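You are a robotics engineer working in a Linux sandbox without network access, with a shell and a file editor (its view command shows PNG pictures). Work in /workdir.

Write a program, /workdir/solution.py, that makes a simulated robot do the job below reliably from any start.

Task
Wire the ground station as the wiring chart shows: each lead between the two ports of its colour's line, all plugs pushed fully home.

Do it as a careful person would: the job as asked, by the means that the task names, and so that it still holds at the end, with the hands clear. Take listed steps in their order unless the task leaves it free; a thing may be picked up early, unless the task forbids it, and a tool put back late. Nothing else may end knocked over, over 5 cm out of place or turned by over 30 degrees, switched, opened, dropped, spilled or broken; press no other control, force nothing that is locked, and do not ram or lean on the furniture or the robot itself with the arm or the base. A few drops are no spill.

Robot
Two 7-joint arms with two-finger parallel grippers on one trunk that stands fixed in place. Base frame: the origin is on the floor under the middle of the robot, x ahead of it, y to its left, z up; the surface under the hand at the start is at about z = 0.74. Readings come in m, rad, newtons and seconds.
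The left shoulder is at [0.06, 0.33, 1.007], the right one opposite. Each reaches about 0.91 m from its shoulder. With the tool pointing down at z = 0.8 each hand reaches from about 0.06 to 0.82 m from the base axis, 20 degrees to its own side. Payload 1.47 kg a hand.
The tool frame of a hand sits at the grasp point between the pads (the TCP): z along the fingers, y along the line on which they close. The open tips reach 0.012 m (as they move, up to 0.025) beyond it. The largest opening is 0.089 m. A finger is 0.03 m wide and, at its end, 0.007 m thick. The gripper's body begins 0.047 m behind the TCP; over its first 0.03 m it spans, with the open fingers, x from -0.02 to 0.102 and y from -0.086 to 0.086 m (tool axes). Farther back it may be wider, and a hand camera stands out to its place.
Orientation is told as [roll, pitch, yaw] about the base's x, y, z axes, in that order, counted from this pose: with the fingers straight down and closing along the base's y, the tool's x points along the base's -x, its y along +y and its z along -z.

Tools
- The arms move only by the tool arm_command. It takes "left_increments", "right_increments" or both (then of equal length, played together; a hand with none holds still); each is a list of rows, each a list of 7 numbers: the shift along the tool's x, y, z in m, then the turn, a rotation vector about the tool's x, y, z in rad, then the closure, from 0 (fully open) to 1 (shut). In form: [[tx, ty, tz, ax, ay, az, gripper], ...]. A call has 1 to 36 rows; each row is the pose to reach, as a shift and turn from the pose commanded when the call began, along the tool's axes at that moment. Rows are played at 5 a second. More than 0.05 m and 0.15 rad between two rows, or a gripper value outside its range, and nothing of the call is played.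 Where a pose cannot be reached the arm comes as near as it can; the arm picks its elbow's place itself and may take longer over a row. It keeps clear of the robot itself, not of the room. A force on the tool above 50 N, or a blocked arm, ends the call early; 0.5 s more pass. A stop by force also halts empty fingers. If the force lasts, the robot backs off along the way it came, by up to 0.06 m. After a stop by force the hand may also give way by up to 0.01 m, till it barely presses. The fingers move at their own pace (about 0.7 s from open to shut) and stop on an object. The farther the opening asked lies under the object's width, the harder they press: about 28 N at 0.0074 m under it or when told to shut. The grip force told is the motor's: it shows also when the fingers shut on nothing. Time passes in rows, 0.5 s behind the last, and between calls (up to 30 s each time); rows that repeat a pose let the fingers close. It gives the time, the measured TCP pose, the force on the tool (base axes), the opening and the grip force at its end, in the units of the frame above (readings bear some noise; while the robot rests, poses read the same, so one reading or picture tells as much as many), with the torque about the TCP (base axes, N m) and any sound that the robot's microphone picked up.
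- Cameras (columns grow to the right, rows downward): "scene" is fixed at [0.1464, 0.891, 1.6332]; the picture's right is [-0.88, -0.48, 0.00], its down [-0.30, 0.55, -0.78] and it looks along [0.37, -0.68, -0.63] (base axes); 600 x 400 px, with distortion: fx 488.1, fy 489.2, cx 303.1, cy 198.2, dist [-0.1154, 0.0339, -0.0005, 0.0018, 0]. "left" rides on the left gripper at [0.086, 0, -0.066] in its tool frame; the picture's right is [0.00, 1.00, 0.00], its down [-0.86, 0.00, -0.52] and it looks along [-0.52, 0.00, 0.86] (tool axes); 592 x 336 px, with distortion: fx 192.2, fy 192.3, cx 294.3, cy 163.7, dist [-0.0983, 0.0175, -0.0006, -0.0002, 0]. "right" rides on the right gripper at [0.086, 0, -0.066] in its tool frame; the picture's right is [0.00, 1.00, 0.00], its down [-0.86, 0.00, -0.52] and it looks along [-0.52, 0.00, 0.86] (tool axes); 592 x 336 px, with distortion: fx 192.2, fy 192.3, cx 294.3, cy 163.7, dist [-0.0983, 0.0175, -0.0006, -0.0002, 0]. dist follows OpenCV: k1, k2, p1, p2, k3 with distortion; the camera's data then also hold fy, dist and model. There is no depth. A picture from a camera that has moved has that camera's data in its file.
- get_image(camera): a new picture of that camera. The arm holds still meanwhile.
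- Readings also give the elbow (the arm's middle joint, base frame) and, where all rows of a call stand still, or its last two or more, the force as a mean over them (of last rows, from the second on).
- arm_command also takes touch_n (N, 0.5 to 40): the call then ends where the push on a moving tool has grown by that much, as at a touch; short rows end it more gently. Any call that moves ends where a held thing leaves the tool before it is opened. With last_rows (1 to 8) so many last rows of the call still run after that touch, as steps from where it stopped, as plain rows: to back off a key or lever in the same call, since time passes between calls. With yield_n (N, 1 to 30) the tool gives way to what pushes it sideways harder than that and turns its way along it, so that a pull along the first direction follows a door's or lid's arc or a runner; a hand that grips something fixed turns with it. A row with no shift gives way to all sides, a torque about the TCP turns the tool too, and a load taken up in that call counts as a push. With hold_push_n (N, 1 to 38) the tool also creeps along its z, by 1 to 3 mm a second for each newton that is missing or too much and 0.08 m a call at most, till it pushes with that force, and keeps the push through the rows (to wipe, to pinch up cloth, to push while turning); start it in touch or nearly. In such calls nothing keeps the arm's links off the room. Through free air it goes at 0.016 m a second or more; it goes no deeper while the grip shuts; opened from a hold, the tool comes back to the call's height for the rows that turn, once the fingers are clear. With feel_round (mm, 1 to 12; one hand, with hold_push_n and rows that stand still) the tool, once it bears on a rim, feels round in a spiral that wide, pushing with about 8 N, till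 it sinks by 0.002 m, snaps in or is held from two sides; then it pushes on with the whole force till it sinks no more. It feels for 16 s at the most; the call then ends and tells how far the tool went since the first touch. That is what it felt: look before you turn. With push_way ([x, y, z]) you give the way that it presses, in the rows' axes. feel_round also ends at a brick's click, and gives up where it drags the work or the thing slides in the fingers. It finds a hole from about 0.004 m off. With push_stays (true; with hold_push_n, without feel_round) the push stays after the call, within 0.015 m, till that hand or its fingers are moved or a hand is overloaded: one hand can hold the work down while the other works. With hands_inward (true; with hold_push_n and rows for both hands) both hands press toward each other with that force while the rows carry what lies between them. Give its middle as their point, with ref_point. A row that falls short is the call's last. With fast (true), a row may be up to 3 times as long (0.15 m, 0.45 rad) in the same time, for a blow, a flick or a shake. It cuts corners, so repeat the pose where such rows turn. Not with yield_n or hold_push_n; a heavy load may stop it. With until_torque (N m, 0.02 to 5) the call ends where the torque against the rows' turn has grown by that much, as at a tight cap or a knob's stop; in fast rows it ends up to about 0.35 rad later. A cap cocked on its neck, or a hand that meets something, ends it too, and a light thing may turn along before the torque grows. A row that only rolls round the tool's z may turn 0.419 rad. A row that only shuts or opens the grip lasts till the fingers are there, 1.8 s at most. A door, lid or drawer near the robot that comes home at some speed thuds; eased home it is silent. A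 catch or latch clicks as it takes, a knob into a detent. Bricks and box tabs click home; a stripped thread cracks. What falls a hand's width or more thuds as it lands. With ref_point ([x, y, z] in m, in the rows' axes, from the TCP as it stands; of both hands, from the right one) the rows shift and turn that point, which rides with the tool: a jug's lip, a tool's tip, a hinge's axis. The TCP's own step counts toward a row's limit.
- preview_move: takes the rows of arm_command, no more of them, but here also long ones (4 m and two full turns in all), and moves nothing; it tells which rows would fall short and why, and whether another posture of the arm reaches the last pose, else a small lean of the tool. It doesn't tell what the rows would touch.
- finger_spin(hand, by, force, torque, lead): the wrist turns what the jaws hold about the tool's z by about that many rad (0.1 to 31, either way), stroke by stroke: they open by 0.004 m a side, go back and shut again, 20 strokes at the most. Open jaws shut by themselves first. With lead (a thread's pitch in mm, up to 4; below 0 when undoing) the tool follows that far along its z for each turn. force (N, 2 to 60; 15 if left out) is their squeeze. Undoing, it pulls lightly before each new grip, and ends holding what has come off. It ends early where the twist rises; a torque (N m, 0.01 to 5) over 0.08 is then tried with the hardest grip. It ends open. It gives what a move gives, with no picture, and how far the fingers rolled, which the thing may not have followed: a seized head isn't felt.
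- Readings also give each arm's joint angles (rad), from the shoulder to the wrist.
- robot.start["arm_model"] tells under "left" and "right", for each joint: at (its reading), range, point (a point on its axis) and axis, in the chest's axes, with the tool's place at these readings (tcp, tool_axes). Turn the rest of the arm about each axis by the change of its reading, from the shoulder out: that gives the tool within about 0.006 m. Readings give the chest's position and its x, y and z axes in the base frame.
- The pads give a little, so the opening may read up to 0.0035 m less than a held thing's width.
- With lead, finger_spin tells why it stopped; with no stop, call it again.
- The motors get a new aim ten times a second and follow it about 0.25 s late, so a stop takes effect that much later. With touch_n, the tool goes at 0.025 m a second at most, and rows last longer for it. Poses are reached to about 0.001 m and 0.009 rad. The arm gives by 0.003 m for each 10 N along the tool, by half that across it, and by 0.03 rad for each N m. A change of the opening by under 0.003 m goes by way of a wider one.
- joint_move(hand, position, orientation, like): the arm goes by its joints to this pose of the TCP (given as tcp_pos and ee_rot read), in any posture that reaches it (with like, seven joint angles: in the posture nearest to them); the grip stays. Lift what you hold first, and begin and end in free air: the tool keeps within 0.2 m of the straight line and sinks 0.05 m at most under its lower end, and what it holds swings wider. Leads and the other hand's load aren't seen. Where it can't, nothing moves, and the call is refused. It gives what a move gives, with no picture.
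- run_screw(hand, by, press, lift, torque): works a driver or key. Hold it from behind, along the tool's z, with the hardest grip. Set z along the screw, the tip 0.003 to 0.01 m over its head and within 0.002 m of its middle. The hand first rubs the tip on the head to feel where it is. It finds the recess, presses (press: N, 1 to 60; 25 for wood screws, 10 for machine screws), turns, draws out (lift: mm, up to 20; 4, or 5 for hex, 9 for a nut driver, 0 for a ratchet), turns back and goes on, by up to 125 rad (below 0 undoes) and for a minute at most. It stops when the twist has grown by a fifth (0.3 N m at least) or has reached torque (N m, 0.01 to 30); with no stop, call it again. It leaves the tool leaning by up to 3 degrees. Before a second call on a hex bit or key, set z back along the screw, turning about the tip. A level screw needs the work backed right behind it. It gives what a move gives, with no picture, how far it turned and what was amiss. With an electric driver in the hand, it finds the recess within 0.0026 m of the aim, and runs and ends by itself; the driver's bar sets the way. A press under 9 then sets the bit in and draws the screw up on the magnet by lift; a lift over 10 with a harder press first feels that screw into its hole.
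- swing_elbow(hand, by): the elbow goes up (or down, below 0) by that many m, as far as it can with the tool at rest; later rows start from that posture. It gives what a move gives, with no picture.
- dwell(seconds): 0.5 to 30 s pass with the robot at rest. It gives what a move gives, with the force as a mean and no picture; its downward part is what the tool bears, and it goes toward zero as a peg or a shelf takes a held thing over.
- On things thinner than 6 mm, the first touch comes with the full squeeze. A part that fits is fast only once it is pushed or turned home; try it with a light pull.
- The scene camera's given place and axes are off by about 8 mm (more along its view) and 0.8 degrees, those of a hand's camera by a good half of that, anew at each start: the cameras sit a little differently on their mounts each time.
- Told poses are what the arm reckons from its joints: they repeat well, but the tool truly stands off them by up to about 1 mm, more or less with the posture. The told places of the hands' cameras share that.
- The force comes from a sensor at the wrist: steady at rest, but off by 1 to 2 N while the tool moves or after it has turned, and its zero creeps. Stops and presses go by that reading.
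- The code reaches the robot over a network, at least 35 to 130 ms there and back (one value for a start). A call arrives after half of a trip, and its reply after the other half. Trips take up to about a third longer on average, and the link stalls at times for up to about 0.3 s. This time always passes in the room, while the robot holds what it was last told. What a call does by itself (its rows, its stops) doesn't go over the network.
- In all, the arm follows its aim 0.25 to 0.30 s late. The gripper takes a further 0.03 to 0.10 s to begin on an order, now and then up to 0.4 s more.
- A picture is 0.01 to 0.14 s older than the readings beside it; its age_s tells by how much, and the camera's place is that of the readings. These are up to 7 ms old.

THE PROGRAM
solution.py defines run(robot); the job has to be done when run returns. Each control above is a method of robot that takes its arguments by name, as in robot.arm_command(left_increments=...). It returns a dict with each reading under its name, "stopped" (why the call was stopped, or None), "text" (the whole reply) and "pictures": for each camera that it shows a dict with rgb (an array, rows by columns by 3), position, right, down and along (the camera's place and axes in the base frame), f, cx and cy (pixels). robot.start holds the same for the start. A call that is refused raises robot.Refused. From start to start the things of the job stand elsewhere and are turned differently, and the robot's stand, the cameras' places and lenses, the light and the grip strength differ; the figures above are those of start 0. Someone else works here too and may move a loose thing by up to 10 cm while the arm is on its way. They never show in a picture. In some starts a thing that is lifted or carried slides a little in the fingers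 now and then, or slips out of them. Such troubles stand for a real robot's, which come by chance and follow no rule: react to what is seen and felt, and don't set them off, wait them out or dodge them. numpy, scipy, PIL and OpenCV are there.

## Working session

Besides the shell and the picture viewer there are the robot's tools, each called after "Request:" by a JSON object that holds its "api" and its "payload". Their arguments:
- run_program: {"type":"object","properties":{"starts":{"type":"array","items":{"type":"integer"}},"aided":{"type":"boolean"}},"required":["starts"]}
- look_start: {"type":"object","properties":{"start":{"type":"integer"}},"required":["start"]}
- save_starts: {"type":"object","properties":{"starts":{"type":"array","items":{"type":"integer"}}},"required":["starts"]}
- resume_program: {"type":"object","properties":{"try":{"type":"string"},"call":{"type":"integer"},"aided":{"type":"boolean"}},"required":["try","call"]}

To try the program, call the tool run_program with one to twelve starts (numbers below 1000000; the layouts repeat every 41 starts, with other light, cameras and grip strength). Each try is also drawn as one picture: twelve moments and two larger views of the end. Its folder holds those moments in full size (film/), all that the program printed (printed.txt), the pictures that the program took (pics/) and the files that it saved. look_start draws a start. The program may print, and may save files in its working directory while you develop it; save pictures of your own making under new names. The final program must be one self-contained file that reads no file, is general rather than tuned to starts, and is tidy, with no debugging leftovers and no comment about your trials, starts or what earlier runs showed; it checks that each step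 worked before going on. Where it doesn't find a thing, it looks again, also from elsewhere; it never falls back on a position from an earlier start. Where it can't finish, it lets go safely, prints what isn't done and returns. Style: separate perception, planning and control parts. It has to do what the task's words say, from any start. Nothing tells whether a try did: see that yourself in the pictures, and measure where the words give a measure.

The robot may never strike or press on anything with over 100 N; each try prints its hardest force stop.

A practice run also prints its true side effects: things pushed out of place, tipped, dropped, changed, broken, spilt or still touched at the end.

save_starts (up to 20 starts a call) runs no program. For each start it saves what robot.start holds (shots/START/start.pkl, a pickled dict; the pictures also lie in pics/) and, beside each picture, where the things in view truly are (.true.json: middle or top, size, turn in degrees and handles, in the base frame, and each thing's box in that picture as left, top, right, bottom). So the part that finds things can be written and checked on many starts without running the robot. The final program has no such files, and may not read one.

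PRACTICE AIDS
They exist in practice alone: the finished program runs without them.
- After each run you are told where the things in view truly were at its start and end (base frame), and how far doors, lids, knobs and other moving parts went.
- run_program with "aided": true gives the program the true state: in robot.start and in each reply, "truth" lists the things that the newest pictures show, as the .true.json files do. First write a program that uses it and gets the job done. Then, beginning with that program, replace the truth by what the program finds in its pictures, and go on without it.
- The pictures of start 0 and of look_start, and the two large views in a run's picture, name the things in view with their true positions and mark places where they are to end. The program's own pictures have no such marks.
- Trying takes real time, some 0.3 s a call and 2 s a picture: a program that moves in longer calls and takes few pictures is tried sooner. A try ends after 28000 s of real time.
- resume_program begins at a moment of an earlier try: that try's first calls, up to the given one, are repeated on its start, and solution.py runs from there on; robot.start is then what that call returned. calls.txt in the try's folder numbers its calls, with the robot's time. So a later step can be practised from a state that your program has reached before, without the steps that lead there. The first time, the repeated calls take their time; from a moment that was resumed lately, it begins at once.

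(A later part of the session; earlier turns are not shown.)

```bash
cd /workdir; ls; ls runs | tail -20; wc -l src/*.py; for s in 0 2 3 4; do echo "=== $s"; grep -v '^  #' runs/013_start$s/log.txt | cut -c1-200 | head -150; done | head -330
```

```text
build.sh
cal_17_left.pkl
cal_17_right.pkl
cal_3_left.pkl
cal_3_right.pkl
cal_4_left.pkl
cal_4_right.pkl
dev.py
devwrap.py
exp1.py
exp2.py
exp3.py
exp4.py
exp5.py
lib0.py
mont.py
ov.py
pics
runs
scenes.py
shots
solution.py
src
start0
t1.py
t2.py
t3.py
t4.py
t5.py
t6.py
t7.py
t8.py
t9.py
v
010_start5
011_start0
011_start1
011_start5
012_start0
012_start1
012_start11
012_start12
012_start2
012_start3
012_start4
012_start5
012_start6
012_start7
012_start8
012_start9
013_start0
013_start2
013_start3
013_start4
   41 src/00_head.py
  145 src/10_geometry.py
  103 src/20_ports.py
   42 src/25_chart.py
  197 src/30_leads.py
  159 src/35_cables.py
  119 src/40_grasps.py
  203 src/45_order.py
  151 src/50_arms.py
   85 src/60_looking.py
  195 src/70_handling.py
  111 src/80_job.py
 1551 total
=== 0
rough row 10 [7, 7]
rough row 10 [7, 7, 6, 5]
rough row 10 [7, 7, 6, 5, 5, 5]
rough row 10 [7, 7, 6, 5, 5, 5, 3, 3]
rough row 10 [7, 7, 6, 5, 5, 5, 3, 3, 4, 4]
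bundle error 0.0867591814749602
mounts {'left': [-0.00294, 0.00177, -0.00482, -0.00194, -0.00543, 0.00222], 'right': [0.00671, -0.00179, -0.00689, -5e-05, -0.00376, -0.0072]}
ports [[0.63535, 0.28039, 0.77416], [0.6351, 0.23621, 0.77427], [0.63494, 0.16002, 0.77427], [0.63483, 0.08578, 0.77426], [0.63477, 0.0417, 0.77428], [0.63477, -0.00239, 0.77421], [0.63462, -0.07052, 
chart Counter({('blue', 'yellow', 'red', 'red', 'blue', 'black', 'yellow', 'green', 'green', 'black'): 65})
   candidate red 37 [-0.1305 -0.0564  0.0058  0.1562 -0.0133 -0.0053] 0.82
   candidate red 33 [-0.1404 -0.0073  0.006   0.2638 -0.0167  0.0032] 0.83
   candidate yellow 34 [-0.0552 -0.0121  0.0061  0.1625 -0.0063 -0.0036] 0.81
   candidate yellow 27 [-0.05   -0.0638  0.0062  0.1614 -0.0018 -0.0007] 0.79
   candidate green 38 [-0.0525  0.2117  0.0064  0.0003  0.0004 -0.0024] 0.76
   candidate green 18 [-0.052   0.2641  0.0059 -0.0077 -0.0022  0.0414] 0.81
   candidate blue 26 [-0.0879 -0.25    0.0056  0.5739  0.0007 -0.0006] 0.81
   candidate blue 24 [-0.0595 -0.2936  0.0056  0.5486 -0.0055 -0.0028] 0.81
   candidate black 30 [-0.1219  0.1034  0.0039  0.2165 -0.003   0.0279] 0.65
   candidate black 24 [-0.1344  0.1532  0.0046  0.3328  0.0009  0.0047] 0.64
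ROUND 0 37 red[]2/0.39 yellow[]2/0.39<red green[]2/0.38 blue[]2/0.39 black[]2/0.38
AGENDA 8.63 black:(-0.340,-0.18,0.0) red:(-0.315,0.08,0.0) red:seat1 green:(-0.315,0.28,0.0) yellow:seat1 blue:(-0.315,0.14,0.0) black:seat1 green:(-0.285,-0.14,0.0) green:seat0 blue:(-0.340,0.18,0.4)
SHIFT black right [-0.3171  0.0812  0.0243 -1.3189  0.      0.    ] 0.0 [-0.34 -0.18  0.    0.    0.    0.  ]
CONFIRM black 0.7906976744186046 1.0000000747979856
   candidate red 38 [-0.1403 -0.0072  0.0055  0.2478  0.0007  0.0037] 0.82
   candidate red 33 [-0.1306 -0.0563  0.0056  0.1756 -0.0033 -0.0035] 0.82
   candidate yellow 33 [-0.0554 -0.0123  0.0056  0.133  -0.0013 -0.0035] 0.83
   candidate yellow 28 [-0.0499 -0.064   0.0057  0.1836 -0.0029  0.0007] 0.8
   candidate green 26 [-0.052   0.2635  0.0061  0.0102 -0.0058 -0.0107] 0.81
   candidate green 24 [-0.0518  0.2119  0.0058 -0.0062 -0.0053  0.0033] 0.78
   candidate blue 26 [-0.088  -0.2503  0.0056  0.5517 -0.0017  0.0002] 0.8
   candidate blue 24 [-0.0595 -0.2937  0.0056  0.5465 -0.0048 -0.0018] 0.82
   candidate black 31 [-0.1764 -0.2199  0.0053  0.334  -0.0002  0.0078] 0.64
   candidate black 29 [-0.1771 -0.1152  0.0052 -0.1793 -0.0012 -0.0113] 0.49
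   candidate black 11 [-0.3229 -0.2171  0.0077  2.6391  0.1287 -0.021 ] 0.39
ROUND 1 69 red[]2/0.39 yellow[]2/0.38<red green[]2/0.38 blue[]2/0.39 black[]2/0.39
AGENDA 8.6 red:(-0.315,0.08,0.0) red:seat1 green:(-0.315,0.28,0.0) yellow:seat1 black:(-0.340,-0.12,0.0) blue:(-0.315,0.14,0.0) black:seat0 green:(-0.285,-0.14,0.0) green:seat0 blue:(-0.340,0.18,0.4) 
SHIFT red left [-0.3265 -0.0755  0.0244  1.8268  0.      0.    ] 0.0 [-0.315  0.08   0.     0.     0.     0.   ]
CONFIRM red 0.75 1.0000001541291825
   candidate red 37 [-0.1534  0.1267  0.0058 -0.2053 -0.0044 -0.0105] 0.76
   candidate red 30 [-0.1556  0.0522  0.0055  0.3703 -0.0003  0.0033] 0.82
   candidate yellow 33 [-0.0496 -0.0639  0.0059  0.1761 -0.0061 -0.0056] 0.8
   candidate yellow 31 [-0.0553 -0.0122  0.0058  0.1445 -0.0081 -0.0022] 0.82
   candidate green 30 [-0.0519  0.2118  0.0059 -0.0118 -0.0073  0.0021] 0.77
   candidate green 28 [-0.052   0.2636  0.0064  0.0384 -0.0488  0.0002] 0.81
   candidate blue 33 [-0.0882 -0.2504  0.0065  0.5521 -0.0008  0.0003] 0.79
   candidate blue 27 [-0.0592 -0.2937  0.0056  0.557  -0.002  -0.0029] 0.83
   candidate black 31 [-0.1767 -0.1159  0.0045 -0.064  -0.0031 -0.0311] 0.6
   candidate black 29 [-0.1761 -0.22    0.0044  0.3191 -0.0004  0.0024] 0.61
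   candidate black 9 [-0.0391  0.1994  0.0057  0.2918 -0.0078  0.0008] 0.1
ROUND 2 101 red[]2/0.39 yellow[]2/0.38 green[]2/0.38 blue[]2/0.39 black[]2/0.39
AGENDA 6.73 red:seat1 green:(-0.315,0.28,0.0) yellow:seat1 blue:(-0.315,0.14,0.0) black:seat1 green:(-0.285,-0.14,0.0) green:seat0 blue:(-0.340,0.18,0.4) blue:seat0
CLOSE red [-0.1556  0.0522  0.0055  0.3703 -0.0003  0.0033] 0.82 [-0.1559  0.0527  0.0058  0.3728 -0.0197  0.0011] 0.79
INHAND red left gripped [0.4 0.4 -0.3][-0.4 0.0] 
held [115, 'red', 'gripped', [-0.0018023566905473584, 0.0, 0.02661169133318722], 0.422]
INHAND red left brought [0.5 0.0 -0.3][-0.2 0.0] ring[0.3 0.3]
held [117, 'red', 'brought', [-0.0018023566905473584, 0.0, 0.02661169133318722], 0.422]
PUSH [0. 0. 0.] 6 10.1 
PUSH [0. 0. 2.] 6 5.7 
PUSH [0. 0. 2.] 17 0.4 snap
SEATED 128 red 0.075 [0.2 0.2 -0.1][0.1 -2.0]
   candidate red 37 [-0.1395  0.1438  0.0057  0.1827 -0.0024 -0.0037] 0.77
   candidate yellow 32 [-0.0552 -0.012   0.0062  0.1697 -0.0049 -0.0044] 0.81
   candidate yellow 28 [-0.0501 -0.0638  0.0058  0.1908 -0.0033  0.0048] 0.8
   candidate green 28 [-0.052   0.2117  0.0058 -0.0108 -0.0032 -0.0005] 0.81
   candidate green 24 [-0.0524  0.2638  0.0063  0.     -0.0194  0.0267] 0.8
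   candidate blue 26 [-0.0879 -0.2502  0.0056  0.5628 -0.     -0.0003] 0.81
   candidate blue 24 [-0.0593 -0.2935  0.0058  0.5427 -0.0138 -0.0048] 0.81
   candidate black 32 [-0.1768 -0.1153  0.0051 -0.1661  0.0004 -0.0169] 0.56
   candidate black 29 [-0.1759 -0.22    0.0056  0.2956 -0.0005  0.0124] 0.65
ROUND 3 143 red[1]1/0.38 yellow[]2/0.39 green[]2/0.38 blue[]2/0.39 black[]2/0.39
AGENDA 6.71 red:seat0 green:(-0.315,0.28,0.0) yellow:seat1 blue:(-0.315,0.14,0.0) black:seat1 green:(-0.285,-0.14,0.0) green:seat0 blue:(-0.340,0.18,0.4) blue:seat0
CLOSE red [-0.1395  0.1438  0.0057  0.1827 -0.0024 -0.0037] 0.77 [-0.1396  0.1443  0.0057  0.1554 -0.0127 -0.0013] 0.76
INHAND red left gripped [0.6 -0.1 -0.2][-0.6 -1.0] 
held [157, 'red', 'gripped', [-0.0022562771747593204, 0.0, 0.026226808536541673], 0.419]
INHAND red left brought [0.4 0.5 0.2][0.3 -0.9] ring[0.1 0.3]
held [159, 'red', 'brought', [-0.0022562771747593204, 0.0, 0.026226808536541673], 0.419]
PUSH [0. 0. 0.] 6 7.5 
PUSH [0. 0. 0.] 17 0.8 snap
SEATED 166 red 0.149 [0.1 -0.1 -0.3][0.1 0.0]
   candidate red 5 [-0.0511  0.1441  0.0356  0.0506  0.0214  0.0779] 0.22
   candidate red 5 [-0.0444  0.0728  0.0268  0.0637 -0.0014 -0.0129] 0.33
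   candidate yellow 31 [-0.0553 -0.0123  0.0056  0.1358 -0.0024 -0.0011] 0.83
   candidate yellow 28 [-0.0498 -0.0639  0.0058  0.1917 -0.0036  0.0018] 0.79
   candidate green 21 [-0.0516  0.2118  0.0058  0.0043 -0.004   0.0049] 0.81
   candidate green 18 [-0.0519  0.2636  0.006   0.0201 -0.0225 -0.001 ] 0.81
   candidate blue 26 [-0.0594 -0.2936  0.0056  0.5588 -0.0055 -0.0029] 0.82
   candidate blue 24 [-0.0879 -0.2503  0.0056  0.5646 -0.0015 -0.0004] 0.8
   candidate black 28 [-0.1762 -0.22    0.0046  0.3355  0.0003  0.1312] 0.64
   candidate black 27 [-0.1771 -0.1152  0.0049 -0.165  -0.0012 -0.0119] 0.51
   candidate black 9 [-0.3224 -0.2173  0.0075  2.629   0.1111 -0.036 ] 0.39
ROUND 4 181 red[0, 1]0/0.38 yellow[]2/0.38 green[]2/0.38 blue[]2/0.39 black[]2/0.39
AGENDA 7.6 green:(-0.315,0.28,0.0) yellow:seat1 black:(-0.340,-0.12,0.0) blue:(-0.315,0.14,0.0) black:seat0 green:(-0.285,-0.14,0.0) green:seat0 blue:(-0.340,0.18,0.4) blue:seat0
SHIFT green left [-0.2464  0.2369  0.0252  1.5275  0.      0.    ] 0.0 [-0.315  0.28   0.     0.     0.     0.   ]
CONFIRM green 0.7111111111111111 1.0000001390775046
   candidate yellow 41 [-0.0499 -0.0639  0.0059  0.1745 -0.0067 -0.0094] 0.81
   candidate yellow 30 [-0.0551 -0.0119  0.0057  0.1458 -0.0034 -0.0005] 0.83
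   candidate green 31 [-0.1246  0.3206  0.0066 -0.0547 -0.0041  0.175 ] 0.82
   candidate green 25 [-0.1255  0.2346  0.0057  0.0249 -0.0015  0.0225] 0.79
   candidate blue 31 [-0.0884 -0.2504  0.0063  0.5625 -0.0003  0.0002] 0.8
   candidate blue 25 [-0.0593 -0.2937  0.0056  0.5431 -0.004  -0.0011] 0.83
   candidate black 32 [-0.1763 -0.2199  0.0047  0.26   -0.001  -0.0002] 0.63
   candidate black 22 [-0.1769 -0.116   0.0046 -0.0647 -0.003  -0.0336] 0.6
   candidate black 8 [-0.3216 -0.2179  0.0066  2.8435  0.0259  0.0638] 0.23
   candidate black 8 [-0.0194  0.1696  0.0197  0.1336  0.0014 -0.0068] 0.32
ROUND 5 213 red[0, 1]0/0.38 yellow[]2/0.39 green[]2/0.39 blue[]2/0.38 black[]2/0.39
AGENDA 5.71 yellow:seat1 black:(-0.340,-0.12,0.4) green:(-0.340,-0.26,0.4) blue:(-0.315,0.14,0.0) green:seat0 blue:(-0.340,0.18,0.4) blue:seat0 black:seat0
CLOSE yellow [-0.0499 -0.0639  0.0059  0.1745 -0.0067 -0.0094] 0.81 [-0.0503 -0.0636  0.0055  0.1921 -0.0039  0.0012] 0.76
INHAND yellow right gripped [1.3 0.6 -0.3][-0.0 0.0] 
held [228, 'yellow', 'gripped', [-0.0032047381320128173, -0.0, 0.027115533809615063], 0.414]
INHAND yellow right brought [0.4 -0.0 -0.2][0.0 0.0] 
held [230, 'yellow', 'brought', [-0.0032047381320128173, -0.0, 0.027115533809615063], 0.414]
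PUSH [0. 0. 0.] 6 5.8 
PUSH [0. 0. 0.] 17 0.2 snap
SEATED 237 yellow -0.082 [0.4 0.5 -0.3][0.1 0.0]
   candidate red 5 [-0.0515  0.1538  0.0343 -0.0486  0.0019 -0.0275] 0.22
   candidate yellow 32 [-0.0553 -0.0119  0.0062  0.1545 -0.0003 -0.0019] 0.81
   candidate yellow 4 [-0.0469 -0.0794  0.0292 -0.0458 -0.0088  0.0024] 0.25
   candidate green 31 [-0.1245  0.3206  0.0062 -0.0684 -0.0064  0.0945] 0.81
   candidate green 28 [-0.1259  0.2344  0.0064  0.0438 -0.0028  0.    ] 0.75
   candidate blue 28 [-0.0878 -0.2502  0.0055  0.5756 -0.0007 -0.0008] 0.81
   candidate blue 25 [-0.0593 -0.2937  0.0056  0.5592 -0.0053 -0.0035] 0.81
   candidate black 34 [-0.1768 -0.1147  0.005  -0.1341 -0.0011  0.0037] 0.49
   candidate black 31 [-0.1763 -0.2197  0.0056  0.2724 -0.0002  0.0109] 0.66
ROUND 6 252 red[0, 1]0/0.38 yellow[1]1/0.39 green[]2/0.39 blue[]2/0.39 black[]2/0.39
AGENDA 5.7 yellow:seat0 black:(-0.340,-0.12,0.4) green:(-0.340,-0.26,0.4) blue:(-0.315,0.14,0.0) green:seat0 blue:(-0.340,0.18,0.4) blue:seat0 black:seat0
CLOSE yellow [-0.0553 -0.0119  0.0062  0.1545 -0.0003 -0.0019] 0.81 [-0.0553 -0.0113  0.006   0.1398 -0.0091 -0.0588] 0.77
INHAND yellow left gripped [0.4 0.2 -0.3][-0.5 0.0] 
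held [266, 'yellow', 'gripped', [-0.0033222510215802315, 0.0, 0.02721342889416137], 0.417]
INHAND yellow left brought [1.0 0.5 -0.5][-0.5 0.2] ring[0.1 0.0]
held [268, 'yellow', 'brought', [-0.0033222510215802315, 0.0, 0.02721342889416137], 0.417]
PUSH [0. 0. 0.] 6 6.5 
PUSH [0. 0. 0.] 17 0.9 snap
SEATED 275 yellow 0.225 [-0.1 -0.2 -0.3][0.1 0.0]
   candidate red 5 [-0.0452  0.0729  0.027   0.0549 -0.0043 -0.0209] 0.35
   candidate yellow 5 [-0.0441  0.2265  0.0391 -0.0369 -0.0042 -0.0662] 0.24
   candidate green 27 [-0.1244  0.3206  0.0063 -0.0566 -0.0038  0.1076] 0.81
   candidate green 22 [-0.1256  0.2344  0.0057  0.0523 -0.0006  0.0211] 0.8
   candidate blue 28 [-0.0877 -0.2502  0.0056  0.5654 -0.0019  0.0001] 0.81
   candidate blue 26 [-0.0593 -0.2936  0.0056  0.5575 -0.0064 -0.0032] 0.82
   candidate black 28 [-0.1759 -0.22    0.0042  0.3336  0.0001  0.0042] 0.62
   candidate black 26 [-0.177  -0.1152  0.005  -0.1806 -0.0003 -0.0067] 0.51
   candidate black 7 [-0.3222 -0.2158  0.007   2.4159  0.0276 -0.0379] 0.29
ROUND 7 290 red[0, 1]0/0.38<yel yellow[0, 1]0/0.39 green[]2/0.39 blue[]2/0.39 black[]2/0.39
AGENDA 5.41 black:(-0.340,-0.12,0.4) green:(-0.340,-0.26,0.4) blue:(-0.315,0.14,0.0) green:seat0 blue:(-0.340,0.26,0.0) blue:seat0 black:seat0
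SHIFT black right [-0.3556 -0.1783  0.0255 -1.6041  0.      0.    ] 0.0 [-0.34 -0.12  0.    0.4   0.    0.  ]
CONFIRM black 0.7317073170731707 0.9135670132107204
   candidate yellow 4 [-0.0461 -0.0819  0.041   0.0783 -0.0016  0.0028] 0.31
   candidate green 33 [-0.1246  0.3204  0.0067 -0.0538 -0.0081  0.1699] 0.81
   candidate green 29 [-0.1259  0.2342  0.006   0.0384 -0.0044  0.0507] 0.81
   candidate blue 31 [-0.0882 -0.2505  0.0063  0.5557 -0.0029  0.0012] 0.81
=== 2
rough row 10 [6, 5]
rough row 10 [6, 5, 6, 5]
rough row 10 [6, 5, 6, 5, 5, 3]
rough row 10 [6, 5, 6, 5, 5, 3, 2, 2]
rough row 10 [6, 5, 6, 5, 5, 3, 2, 2, 4, 4]
bundle error 0.06300100585475832
mounts {'left': [0.00016, 0.00338, -0.00546, 0.00473, 0.00401, -0.00141], 'right': [-0.00439, 0.00215, -0.00508, -5e-05, 0.00433, 0.00442]}
ports [[0.53425, 0.27989, 0.77367], [0.53431, 0.236, 0.7737], [0.53441, 0.16009, 0.77371], [0.53453, 0.08616, 0.7737], [0.5346, 0.0422, 0.7737], [0.53469, -0.00171, 0.77369], [0.5348, -0.06975, 0.7737
chart Counter({('blue', 'yellow', 'red', 'red', 'blue', 'black', 'yellow', 'green', 'green', 'black'): 61})
   candidate red 36 [-0.1152 -0.0405  0.0058 -0.2317 -0.0029  0.0002] 0.82
   candidate red 27 [-0.1032  0.01    0.0056 -0.2546 -0.0016 -0.0006] 0.82
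   candidate yellow 32 [-0.1068 -0.1109  0.0058  0.0601 -0.0029  0.0206] 0.78
   candidate yellow 28 [-0.1002 -0.1634  0.0058  0.0522 -0.008   0.0019] 0.79
   candidate green 31 [-0.0906  0.2152  0.0067 -0.0449 -0.0049 -0.0017] 0.79
   candidate green 25 [-0.0868  0.2669  0.0057 -0.0348 -0.0027  0.0078] 0.82
   candidate blue 26 [-0.1378 -0.2579  0.0057 -0.4254 -0.0025 -0.0102] 0.82
   candidate blue 21 [-0.1111 -0.2131  0.0065 -0.5013 -0.      0.0005] 0.82
   candidate black 31 [-0.0838  0.1512  0.0055 -0.2326 -0.0014 -0.0012] 0.69
   candidate black 30 [-0.0931  0.1     0.0044 -0.2233 -0.0007  0.0029] 0.71
ROUND 0 37 red[]2/0.39 yellow[]2/0.39<blu green[]2/0.39 blue[]2/0.39<yel black[]2/0.39
AGENDA 15.54 black:(-0.340,-0.02,0.0) blue:(-0.315,0.12,0.0) green:(-0.340,-0.26,0.0) blue:seat1 black:(-0.315,0.22,0.0) red:seat0 yellow:(-0.315,0.08,0.0) green:seat0 black:(-0.340,-0.04,0.0) black:s
SHIFT black left [-0.2806  0.1626  0.0246  1.3499  0.      0.    ] 0.0 [-0.34 -0.02  0.    0.    0.    0.  ]
CONFIRM black 0.6744186046511628 1.0000000876941901
   candidate red 33 [-0.1031  0.0098  0.0057 -0.2531 -0.0051 -0.0006] 0.82
   candidate red 31 [-0.1151 -0.0412  0.0058 -0.224  -0.002  -0.0023] 0.81
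   candidate yellow 32 [-0.1003 -0.1636  0.0061  0.0624 -0.0043  0.0035] 0.78
   candidate yellow 30 [-0.1068 -0.1113  0.006   0.0788 -0.0059  0.0158] 0.77
   candidate green 28 [-0.0872  0.2669  0.0058 -0.0198 -0.0085  0.002 ] 0.81
   candidate green 27 [-0.0898  0.2154  0.0057 -0.0635 -0.004   0.0129] 0.83
   candidate blue 37 [-0.1378 -0.2581  0.0056 -0.4221 -0.0012 -0.0002] 0.82
   candidate blue 25 [-0.1107 -0.2135  0.0061 -0.4958 -0.0279 -0.0008] 0.83
   candidate black 36 [-0.1562  0.0359  0.0059 -0.0304 -0.0272 -0.0093] 0.58
   candidate black 29 [-0.1606 -0.0479  0.0068  0.3184 -0.0169  0.1812] 0.6
ROUND 1 69 red[]2/0.39<bla yellow[]2/0.39<blu green[]2/0.39 blue[]2/0.39<yel black[]2/0.40
AGENDA 10.36 blue:(-0.315,0.12,0.0) green:(-0.340,-0.26,0.0) blue:seat1 black:(-0.340,0.24,0.0) red:seat0 yellow:(-0.315,-0.08,0.0) yellow:seat1 green:seat0 black:(-0.340,-0.12,0.4) black:seat0
AGENDA 10.61 blue:(-0.340,0.12,0.0) green:(-0.340,-0.26,0.0) blue:seat1 black:(-0.340,0.24,0.0) red:seat0 yellow:(-0.315,-0.08,0.0) yellow:seat1 green:seat0 black:(-0.340,-0.12,0.4) black:seat0
AGENDA 10.78 blue:(-0.285,0.12,0.0) green:(-0.340,-0.26,0.0) blue:seat1 black:(-0.340,0.24,0.0) red:seat0 yellow:(-0.315,-0.08,0.0) yellow:seat1 green:seat0 black:(-0.340,-0.12,0.4) black:seat0
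AGENDA 11.62 blue:(-0.340,0.20,-0.4) green:(-0.340,-0.26,0.0) blue:seat1 black:(-0.340,0.24,0.0) red:seat0 yellow:(-0.315,-0.08,0.0) yellow:seat1 green:seat0 black:(-0.340,-0.12,0.4) black:seat0
SHIFT blue right [-0.2317 -0.2137  0.0255 -0.5188  0.      0.    ] 0.10936666666666667 [-0.34  0.2   0.   -0.4   0.    0.  ]
CONFIRM blue 0.7380952380952381 0.9542682606686828
   candidate red 35 [-0.1151 -0.041   0.0059 -0.2111 -0.0054 -0.0015] 0.82
   candidate red 35 [-0.1033  0.0101  0.0058 -0.2492 -0.0062  0.0016] 0.82
   candidate yellow 32 [-0.1068 -0.1111  0.0058  0.0692 -0.0064  0.0067] 0.78
   candidate yellow 30 [-0.1003 -0.1635  0.0058  0.0591 -0.0073  0.0039] 0.78
   candidate green 23 [-0.0874  0.2666  0.0062 -0.017  -0.0403  0.0038] 0.82
   candidate green 20 [-0.09    0.2154  0.0057 -0.0582 -0.0054  0.0152] 0.83
   candidate blue 29 [-0.1564  0.17    0.0065 -0.2147 -0.0032 -0.0843] 0.8
   candidate black 25 [-0.1614 -0.0481  0.0075  0.359  -0.0868  0.1197] 0.58
   candidate black 25 [-0.1561  0.0362  0.0056 -0.0466 -0.0026 -0.0038] 0.61
ROUND 2 120 red[]2/0.39<bla yellow[]2/0.39 green[]2/0.39 blue[]1/0.20 black[]2/0.39
   candidate red 40 [-0.115  -0.041   0.0058 -0.2074 -0.0021  0.0064] 0.83
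   candidate red 38 [-0.1032  0.0102  0.006  -0.2525 -0.0019  0.0001] 0.83
   candidate yellow 36 [-0.1005 -0.1635  0.0057  0.0707 -0.002   0.0011] 0.81
   candidate yellow 35 [-0.1069 -0.1111  0.0057  0.0641 -0.0018  0.018 ] 0.8
   candidate green 28 [-0.0906  0.2153  0.0064 -0.0779 -0.003   0.0008] 0.81
   candidate green 28 [-0.0875  0.2668  0.0059 -0.0519 -0.0108  0.007 ] 0.82
   candidate blue 36 [-0.1564  0.1701  0.0066 -0.1956 -0.0379  0.0015] 0.8
   candidate black 36 [-0.1565  0.0363  0.0057 -0.0319 -0.0052 -0.024 ] 0.62
   candidate black 33 [-0.1606 -0.0476  0.0058  0.3237  0.0016  0.0331] 0.69
ROUND 2 132 red[]2/0.39<bla yellow[]2/0.39 green[]2/0.39 blue[]1/0.21 black[]2/0.39
AGENDA 7.82 blue:(-0.315,0.12,0.0) green:(-0.340,-0.26,0.0) blue:seat1 black:(-0.340,0.24,0.0) red:seat0 yellow:(-0.315,-0.08,0.0) yellow:seat1 green:seat0 black:(-0.340,-0.12,0.4) black:seat0
SHIFT blue left [-0.2674  0.1985  0.0255 -0.1981  0.      0.    ] 0.0 [-0.315  0.12   0.     0.     0.     0.   ]
CONFIRM blue 0.6666666666666666 1.0
   candidate red 31 [-0.1152 -0.0409  0.0059 -0.2237 -0.0035 -0.0001] 0.81
   candidate red 31 [-0.1032  0.01    0.0056 -0.2458 -0.0025 -0.0008] 0.81
   candidate yellow 35 [-0.107  -0.111   0.0058  0.0628 -0.0092  0.0142] 0.78
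   candidate yellow 32 [-0.1004 -0.1634  0.0059  0.0686 -0.0077  0.0015] 0.79
   candidate green 34 [-0.0901  0.2154  0.0065 -0.056  -0.0011  0.001 ] 0.77
   candidate green 27 [-0.0869  0.2672  0.0057 -0.0405 -0.0042  0.0069] 0.8
   candidate blue 36 [-0.2381  0.198   0.0088  0.6899 -0.0385 -0.1091] 0.8
   candidate blue 31 [-0.1674  0.1945  0.0063  1.7815 -0.0481 -0.0034] 0.84
   candidate black 29 [-0.161  -0.0478  0.0064  0.3501 -0.0239  0.0939] 0.6
   candidate black 26 [-0.1561  0.036   0.0057 -0.0405 -0.002  -0.0249] 0.59
   candidate black 4 [-0.0062  0.0851  0.004   1.5552  0.      0.    ] 0.0
ROUND 3 164 red[]2/0.39<bla<blu yellow[]2/0.39 green[]2/0.39 blue[]2/0.39 black[]2/0.39
AGENDA 8.42 green:(-0.340,-0.26,0.0) blue:(-0.315,0.12,0.0) blue:seat1 black:(-0.340,0.24,0.0) red:seat0 yellow:(-0.315,-0.08,0.0) yellow:seat1 green:seat0 black:(-0.340,-0.12,0.4) black:seat0
SHIFT green left [-0.284   0.2529  0.0253  1.5735  0.      0.    ] 0.0 [-0.34 -0.26  0.    0.    0.    0.  ]
CONFIRM green 0.7209302325581395 1.000000020509125
   candidate red 35 [-0.1033  0.01    0.0058 -0.2506 -0.0103  0.0001] 0.82
   candidate red 34 [-0.1151 -0.0409  0.0058 -0.237  -0.0048 -0.002 ] 0.81
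   candidate yellow 29 [-0.107  -0.111   0.0059  0.0591 -0.0074  0.0301] 0.78
   candidate yellow 27 [-0.1002 -0.1634  0.0057  0.0614 -0.0021  0.0022] 0.79
   candidate green 29 [-0.1856 -0.2111  0.0059 -0.3494  0.003   0.0023] 0.76
   candidate green 29 [-0.1691 -0.3007  0.0057  0.1151 -0.0066 -0.0047] 0.8
   candidate blue 35 [-0.1664  0.1943  0.006   1.7101 -0.0157 -0.0095] 0.84
   candidate blue 26 [-0.2369  0.1971  0.0071  0.7011 -0.0327 -0.1559] 0.83
   candidate black 35 [-0.1608 -0.0475  0.0056  0.369  -0.002   0.0075] 0.6
   candidate black 32 [-0.1566  0.036   0.0061 -0.042  -0.0324 -0.0132] 0.58
ROUND 4 196 red[]2/0.39<bla<blu yellow[]2/0.39 green[]2/0.40 blue[]2/0.39 black[]2/0.39
AGENDA 7.5 blue:(-0.315,0.12,0.0) blue:seat1 black:(-0.340,0.24,0.0) red:seat0 yellow:(-0.315,-0.08,0.0) yellow:seat1 green:seat0 black:(-0.340,-0.12,0.4) black:seat0
SHIFT blue left [-0.2934  0.0703  0.0255  2.1297  0.      0.    ] 0.04503333333333335 [-0.315  0.12   0.     0.     0.     0.   ]
CONFIRM blue 0.6923076923076923 1.000000047095028
   candidate red 36 [-0.1151 -0.0408  0.0057 -0.2331 -0.0032 -0.0019] 0.81
   candidate red 35 [-0.1031  0.0102  0.0056 -0.2552 -0.0029  0.    ] 0.82
   candidate yellow 30 [-0.1003 -0.1635  0.0057  0.0607 -0.0028  0.0062] 0.78
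   candidate yellow 28 [-0.1066 -0.1111  0.0057  0.0774 -0.0042  0.0055] 0.78
   candidate green 34 [-0.1857 -0.2114  0.0062 -0.3807  0.0004  0.0009] 0.75
   candidate green 26 [-0.169  -0.3011  0.006   0.171  -0.002  -0.0638] 0.81
   candidate blue 46 [-0.1972  0.1527  0.0063 -0.4382 -0.0017  0.0066] 0.75
   candidate blue 28 [-0.1361  0.0916  0.006   0.7333 -0.0019  0.0019] 0.83
   candidate black 29 [-0.1609 -0.0477  0.006   0.3464 -0.0271  0.0047] 0.58
   candidate black 27 [-0.1557  0.0359  0.0063 -0.0155 -0.0454 -0.0038] 0.59
ROUND 5 228 red[]2/0.39<bla<blu yellow[]2/0.39 green[]2/0.39 blue[]2/0.38 black[]2/0.38
AGENDA 7.21 blue:(-0.315,0.12,0.0) blue:seat1 black:(-0.340,0.24,0.0) red:seat0 yellow:(-0.315,-0.08,0.0) yellow:seat1 green:seat0 black:(-0.340,-0.12,0.4) black:seat0
SHIFT blue left [-0.3197  0.0784  0.0255  1.9732  0.      0.    ] 0.0 [-0.315  0.12   0.     0.     0.     0.   ]
CONFIRM blue 0.6923076923076923 1.000000047095028
   candidate red 35 [-0.1033  0.0101  0.0058 -0.2614 -0.008  -0.0004] 0.81
   candidate red 34 [-0.1152 -0.0408  0.0057 -0.2094 -0.0018 -0.0013] 0.81
   candidate yellow 33 [-0.1068 -0.111   0.0057  0.0582 -0.0015  0.0175] 0.78
   candidate yellow 29 [-0.1002 -0.1635  0.0056  0.0595 -0.0031  0.0011] 0.78
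   candidate green 33 [-0.1857 -0.2112  0.0057 -0.3572 -0.0033 -0.0018] 0.78
   candidate green 32 [-0.1691 -0.3011  0.0057  0.1251 -0.009  -0.0027] 0.8
   candidate blue 38 [-0.17    0.1652  0.0078 -0.6374  0.0272  0.0399] 0.74
   candidate blue 28 [-0.1452  0.065   0.0061  0.3037 -0.0112  0.0026] 0.8
   candidate black 28 [-0.161  -0.0475  0.006   0.3215 -0.0136  0.0555] 0.59
   candidate black 21 [-0.1558  0.0363  0.0059 -0.0147 -0.0287 -0.0032] 0.56
ROUND 6 260 red[]2/0.39<bla yellow[]2/0.39 green[]2/0.40 blue[]2/0.38 black[]2/0.39
AGENDA 7.35 blue:(-0.315,0.12,0.0) blue:seat1 black:(-0.340,0.24,0.0) red:seat0 yellow:(-0.315,-0.08,0.0) yellow:seat1 green:seat0 black:(-0.340,-0.12,0.4) black:seat0
SHIFT blue left [-0.3211  0.1227  0.0255  1.6305  0.      0.    ] 0.0 [-0.315  0.12   0.     0.     0.     0.   ]
CONFIRM blue 0.6923076923076923 1.000000047095028
   candidate red 31 [-0.115  -0.0409  0.0056 -0.2295 -0.0015 -0.0007] 0.82
   candidate red 31 [-0.1032  0.0103  0.0057 -0.2545 -0.0075 -0.0008] 0.81
   candidate yellow 32 [-0.1002 -0.1635  0.0056  0.0724 -0.0009  0.0031] 0.78
   candidate yellow 28 [-0.1067 -0.111   0.0056  0.0696 -0.0009  0.0114] 0.78
   candidate green 30 [-0.1855 -0.2115  0.0059 -0.3718  0.02    0.0008] 0.77
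   candidate green 30 [-0.1691 -0.3011  0.0056  0.1171 -0.0049 -0.0032] 0.8
   candidate blue 30 [-0.1688  0.1624  0.0074 -0.6399  0.0307  0.0964] 0.76
   candidate blue 30 [-0.1391  0.0851  0.0057  0.4091 -0.0014  0.0053] 0.81
   candidate black 33 [-0.1556  0.0361  0.006  -0.0191 -0.0327 -0.0028] 0.62
   candidate black 32 [-0.1606 -0.0476  0.006   0.3345 -0.012   0.0364] 0.59
ROUND 7 292 red[]2/0.39<bla yellow[]2/0.39 green[]2/0.39 blue[]2/0.39 black[]2/0.38
AGENDA 5.97 blue:seat1 black:(-0.340,0.24,0.0) red:seat0 yellow:(-0.315,-0.08,0.0) yellow:seat1 green:seat0 black:(-0.340,-0.12,0.4) black:seat0
CLOSE blue [-0.1391  0.0851  0.0057  0.4091 -0.0014  0.0053] 0.81 [-0.1389  0.085   0.0057  0.3976 -0.0087 -0.0001] 0.78
INHAND blue left gripped [0.3 -0.2 0.3][1.1 0.0] 
held [307, 'blue', 'gripped', [-0.0025329654681413975, -0.0, 0.02794236908025649], 0.419]
INHAND blue left brought [-0.0 -0.4 -0.1][1.0 0.1] ring[0.3 0.2]
held [309, 'blue', 'brought', [-0.0025329654681413975, -0.0, 0.02794236908025649], 0.419]
PUSH [0. 0. 0.] 6 6.0 
PUSH [0. 0. 0.] 17 -0.1 snap
SEATED 316 blue 0.031 [0.4 -0.2 0.3][-0.1 0.0]
   candidate red 39 [-0.1033  0.0104  0.0056 -0.2807 -0.      0.0016] 0.69
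   candidate red 34 [-0.1153 -0.0409  0.0058 -0.2235 -0.0066 -0.0029] 0.82
   candidate yellow 34 [-0.1004 -0.1633  0.0058  0.06   -0.0013  0.0071] 0.78
   candidate yellow 27 [-0.1069 -0.1109  0.0059  0.0776 -0.006   0.0097] 0.77
   candidate green 33 [-0.186  -0.2115  0.0063 -0.3691  0.015  -0.0686] 0.75
   candidate green 27 [-0.1693 -0.3011  0.0059  0.1647 -0.0017 -0.0546] 0.81
   candidate blue 30 [-0.1614  0.1623  0.006  -0.3383  0.0027 -0.0021] 0.8
   candidate black 26 [-0.1607 -0.0478  0.0063  0.345  -0.055   0.0057] 0.6
   candidate black 12 [-0.1554  0.0365  0.0056 -0.0485  0.0023 -0.0206] 0.43
ROUND 8 331 red[]2/0.39<bla yellow[]2/0.39 green[]2/0.40 blue[1]1/0.39 black[]2/0.39
=== 3
rough row 10 [5, 8]
rough row 10 [5, 8, 6, 5]
rough row 10 [5, 8, 6, 5, 5, 4]
rough row 10 [5, 8, 6, 5, 5, 4, 2, 3]
rough row 10 [5, 8, 6, 5, 5, 4, 2, 3, 4, 4]
bundle error 0.13844898569227837
mounts {'left': [-0.00141, 0.00565, -0.00235, -0.00192, 0.0165, -0.00714], 'right': [-0.00027, -0.00052, 0.00381, 0.00043, -0.00137, 0.00487]}
ports [[0.63392, 0.17997, 0.77415], [0.63402, 0.13593, 0.77416], [0.63406, 0.0598, 0.77419], [0.63415, -0.0142, 0.7741], [0.63423, -0.05822, 0.77401], [0.63439, -0.10222, 0.774], [0.63438, -0.17036, 0
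chart Counter({('blue', 'yellow', 'red', 'red', 'blue', 'black', 'yellow', 'green', 'green', 'black'): 65})
   candidate red 41 [-0.0989 -0.0278  0.0056  0.0718 -0.0023  0.0001] 0.78
   candidate red 40 [-0.1019  0.0243  0.0051  0.0513 -0.0001  0.0008] 0.8
   candidate yellow 42 [-0.1677 -0.1214  0.0058  0.0432 -0.0175  0.0015] 0.72
   candidate yellow 40 [-0.17   -0.0696  0.0057  0.055  -0.0104 -0.0044] 0.7
   candidate green 36 [-0.1445  0.2388  0.0066 -0.5238  0.0084  0.0666] 0.79
   candidate green 30 [-0.1693  0.193   0.0058 -0.5337  0.0061 -0.0222] 0.76
   candidate blue 26 [-0.0837 -0.2439  0.0062 -0.1515 -0.0083 -0.0172] 0.82
   candidate blue 25 [-0.0914 -0.2951  0.0063 -0.162  -0.0214  0.0308] 0.82
   candidate black 32 [-0.1036  0.116   0.0041 -0.0155 -0.0006  0.0021] 0.64
   candidate black 29 [-0.1086  0.064   0.0031 -0.1489 -0.0012 -0.0025] 0.66
ROUND 0 37 red[]2/0.39 yellow[]2/0.39 green[]2/0.39 blue[]2/0.38 black[]2/0.39
AGENDA 9.74 black:(-0.340,-0.22,0.0) red:seat0 yellow:(-0.315,-0.08,0.0) yellow:seat1 black:(-0.340,-0.12,0.4) green:(-0.285,-0.16,0.0) blue:(-0.340,0.26,0.0) green:seat0 blue:seat0 black:seat0
SHIFT black right [-0.3007  0.1083  0.0244 -1.6769  0.      0.    ] 0.0 [-0.34 -0.22  0.    0.    0.    0.  ]
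CONFIRM black 0.8181818181818182 1.0000001059638128
   candidate red 38 [-0.099  -0.0276  0.0056  0.0743 -0.0025 -0.0015] 0.8
   candidate red 37 [-0.1018  0.0244  0.0053  0.0566 -0.0004  0.0006] 0.8
   candidate yellow 47 [-0.17   -0.0696  0.0056  0.0518 -0.0071 -0.0028] 0.72
   candidate yellow 44 [-0.1675 -0.1215  0.0057  0.0406 -0.0101  0.0067] 0.73
```

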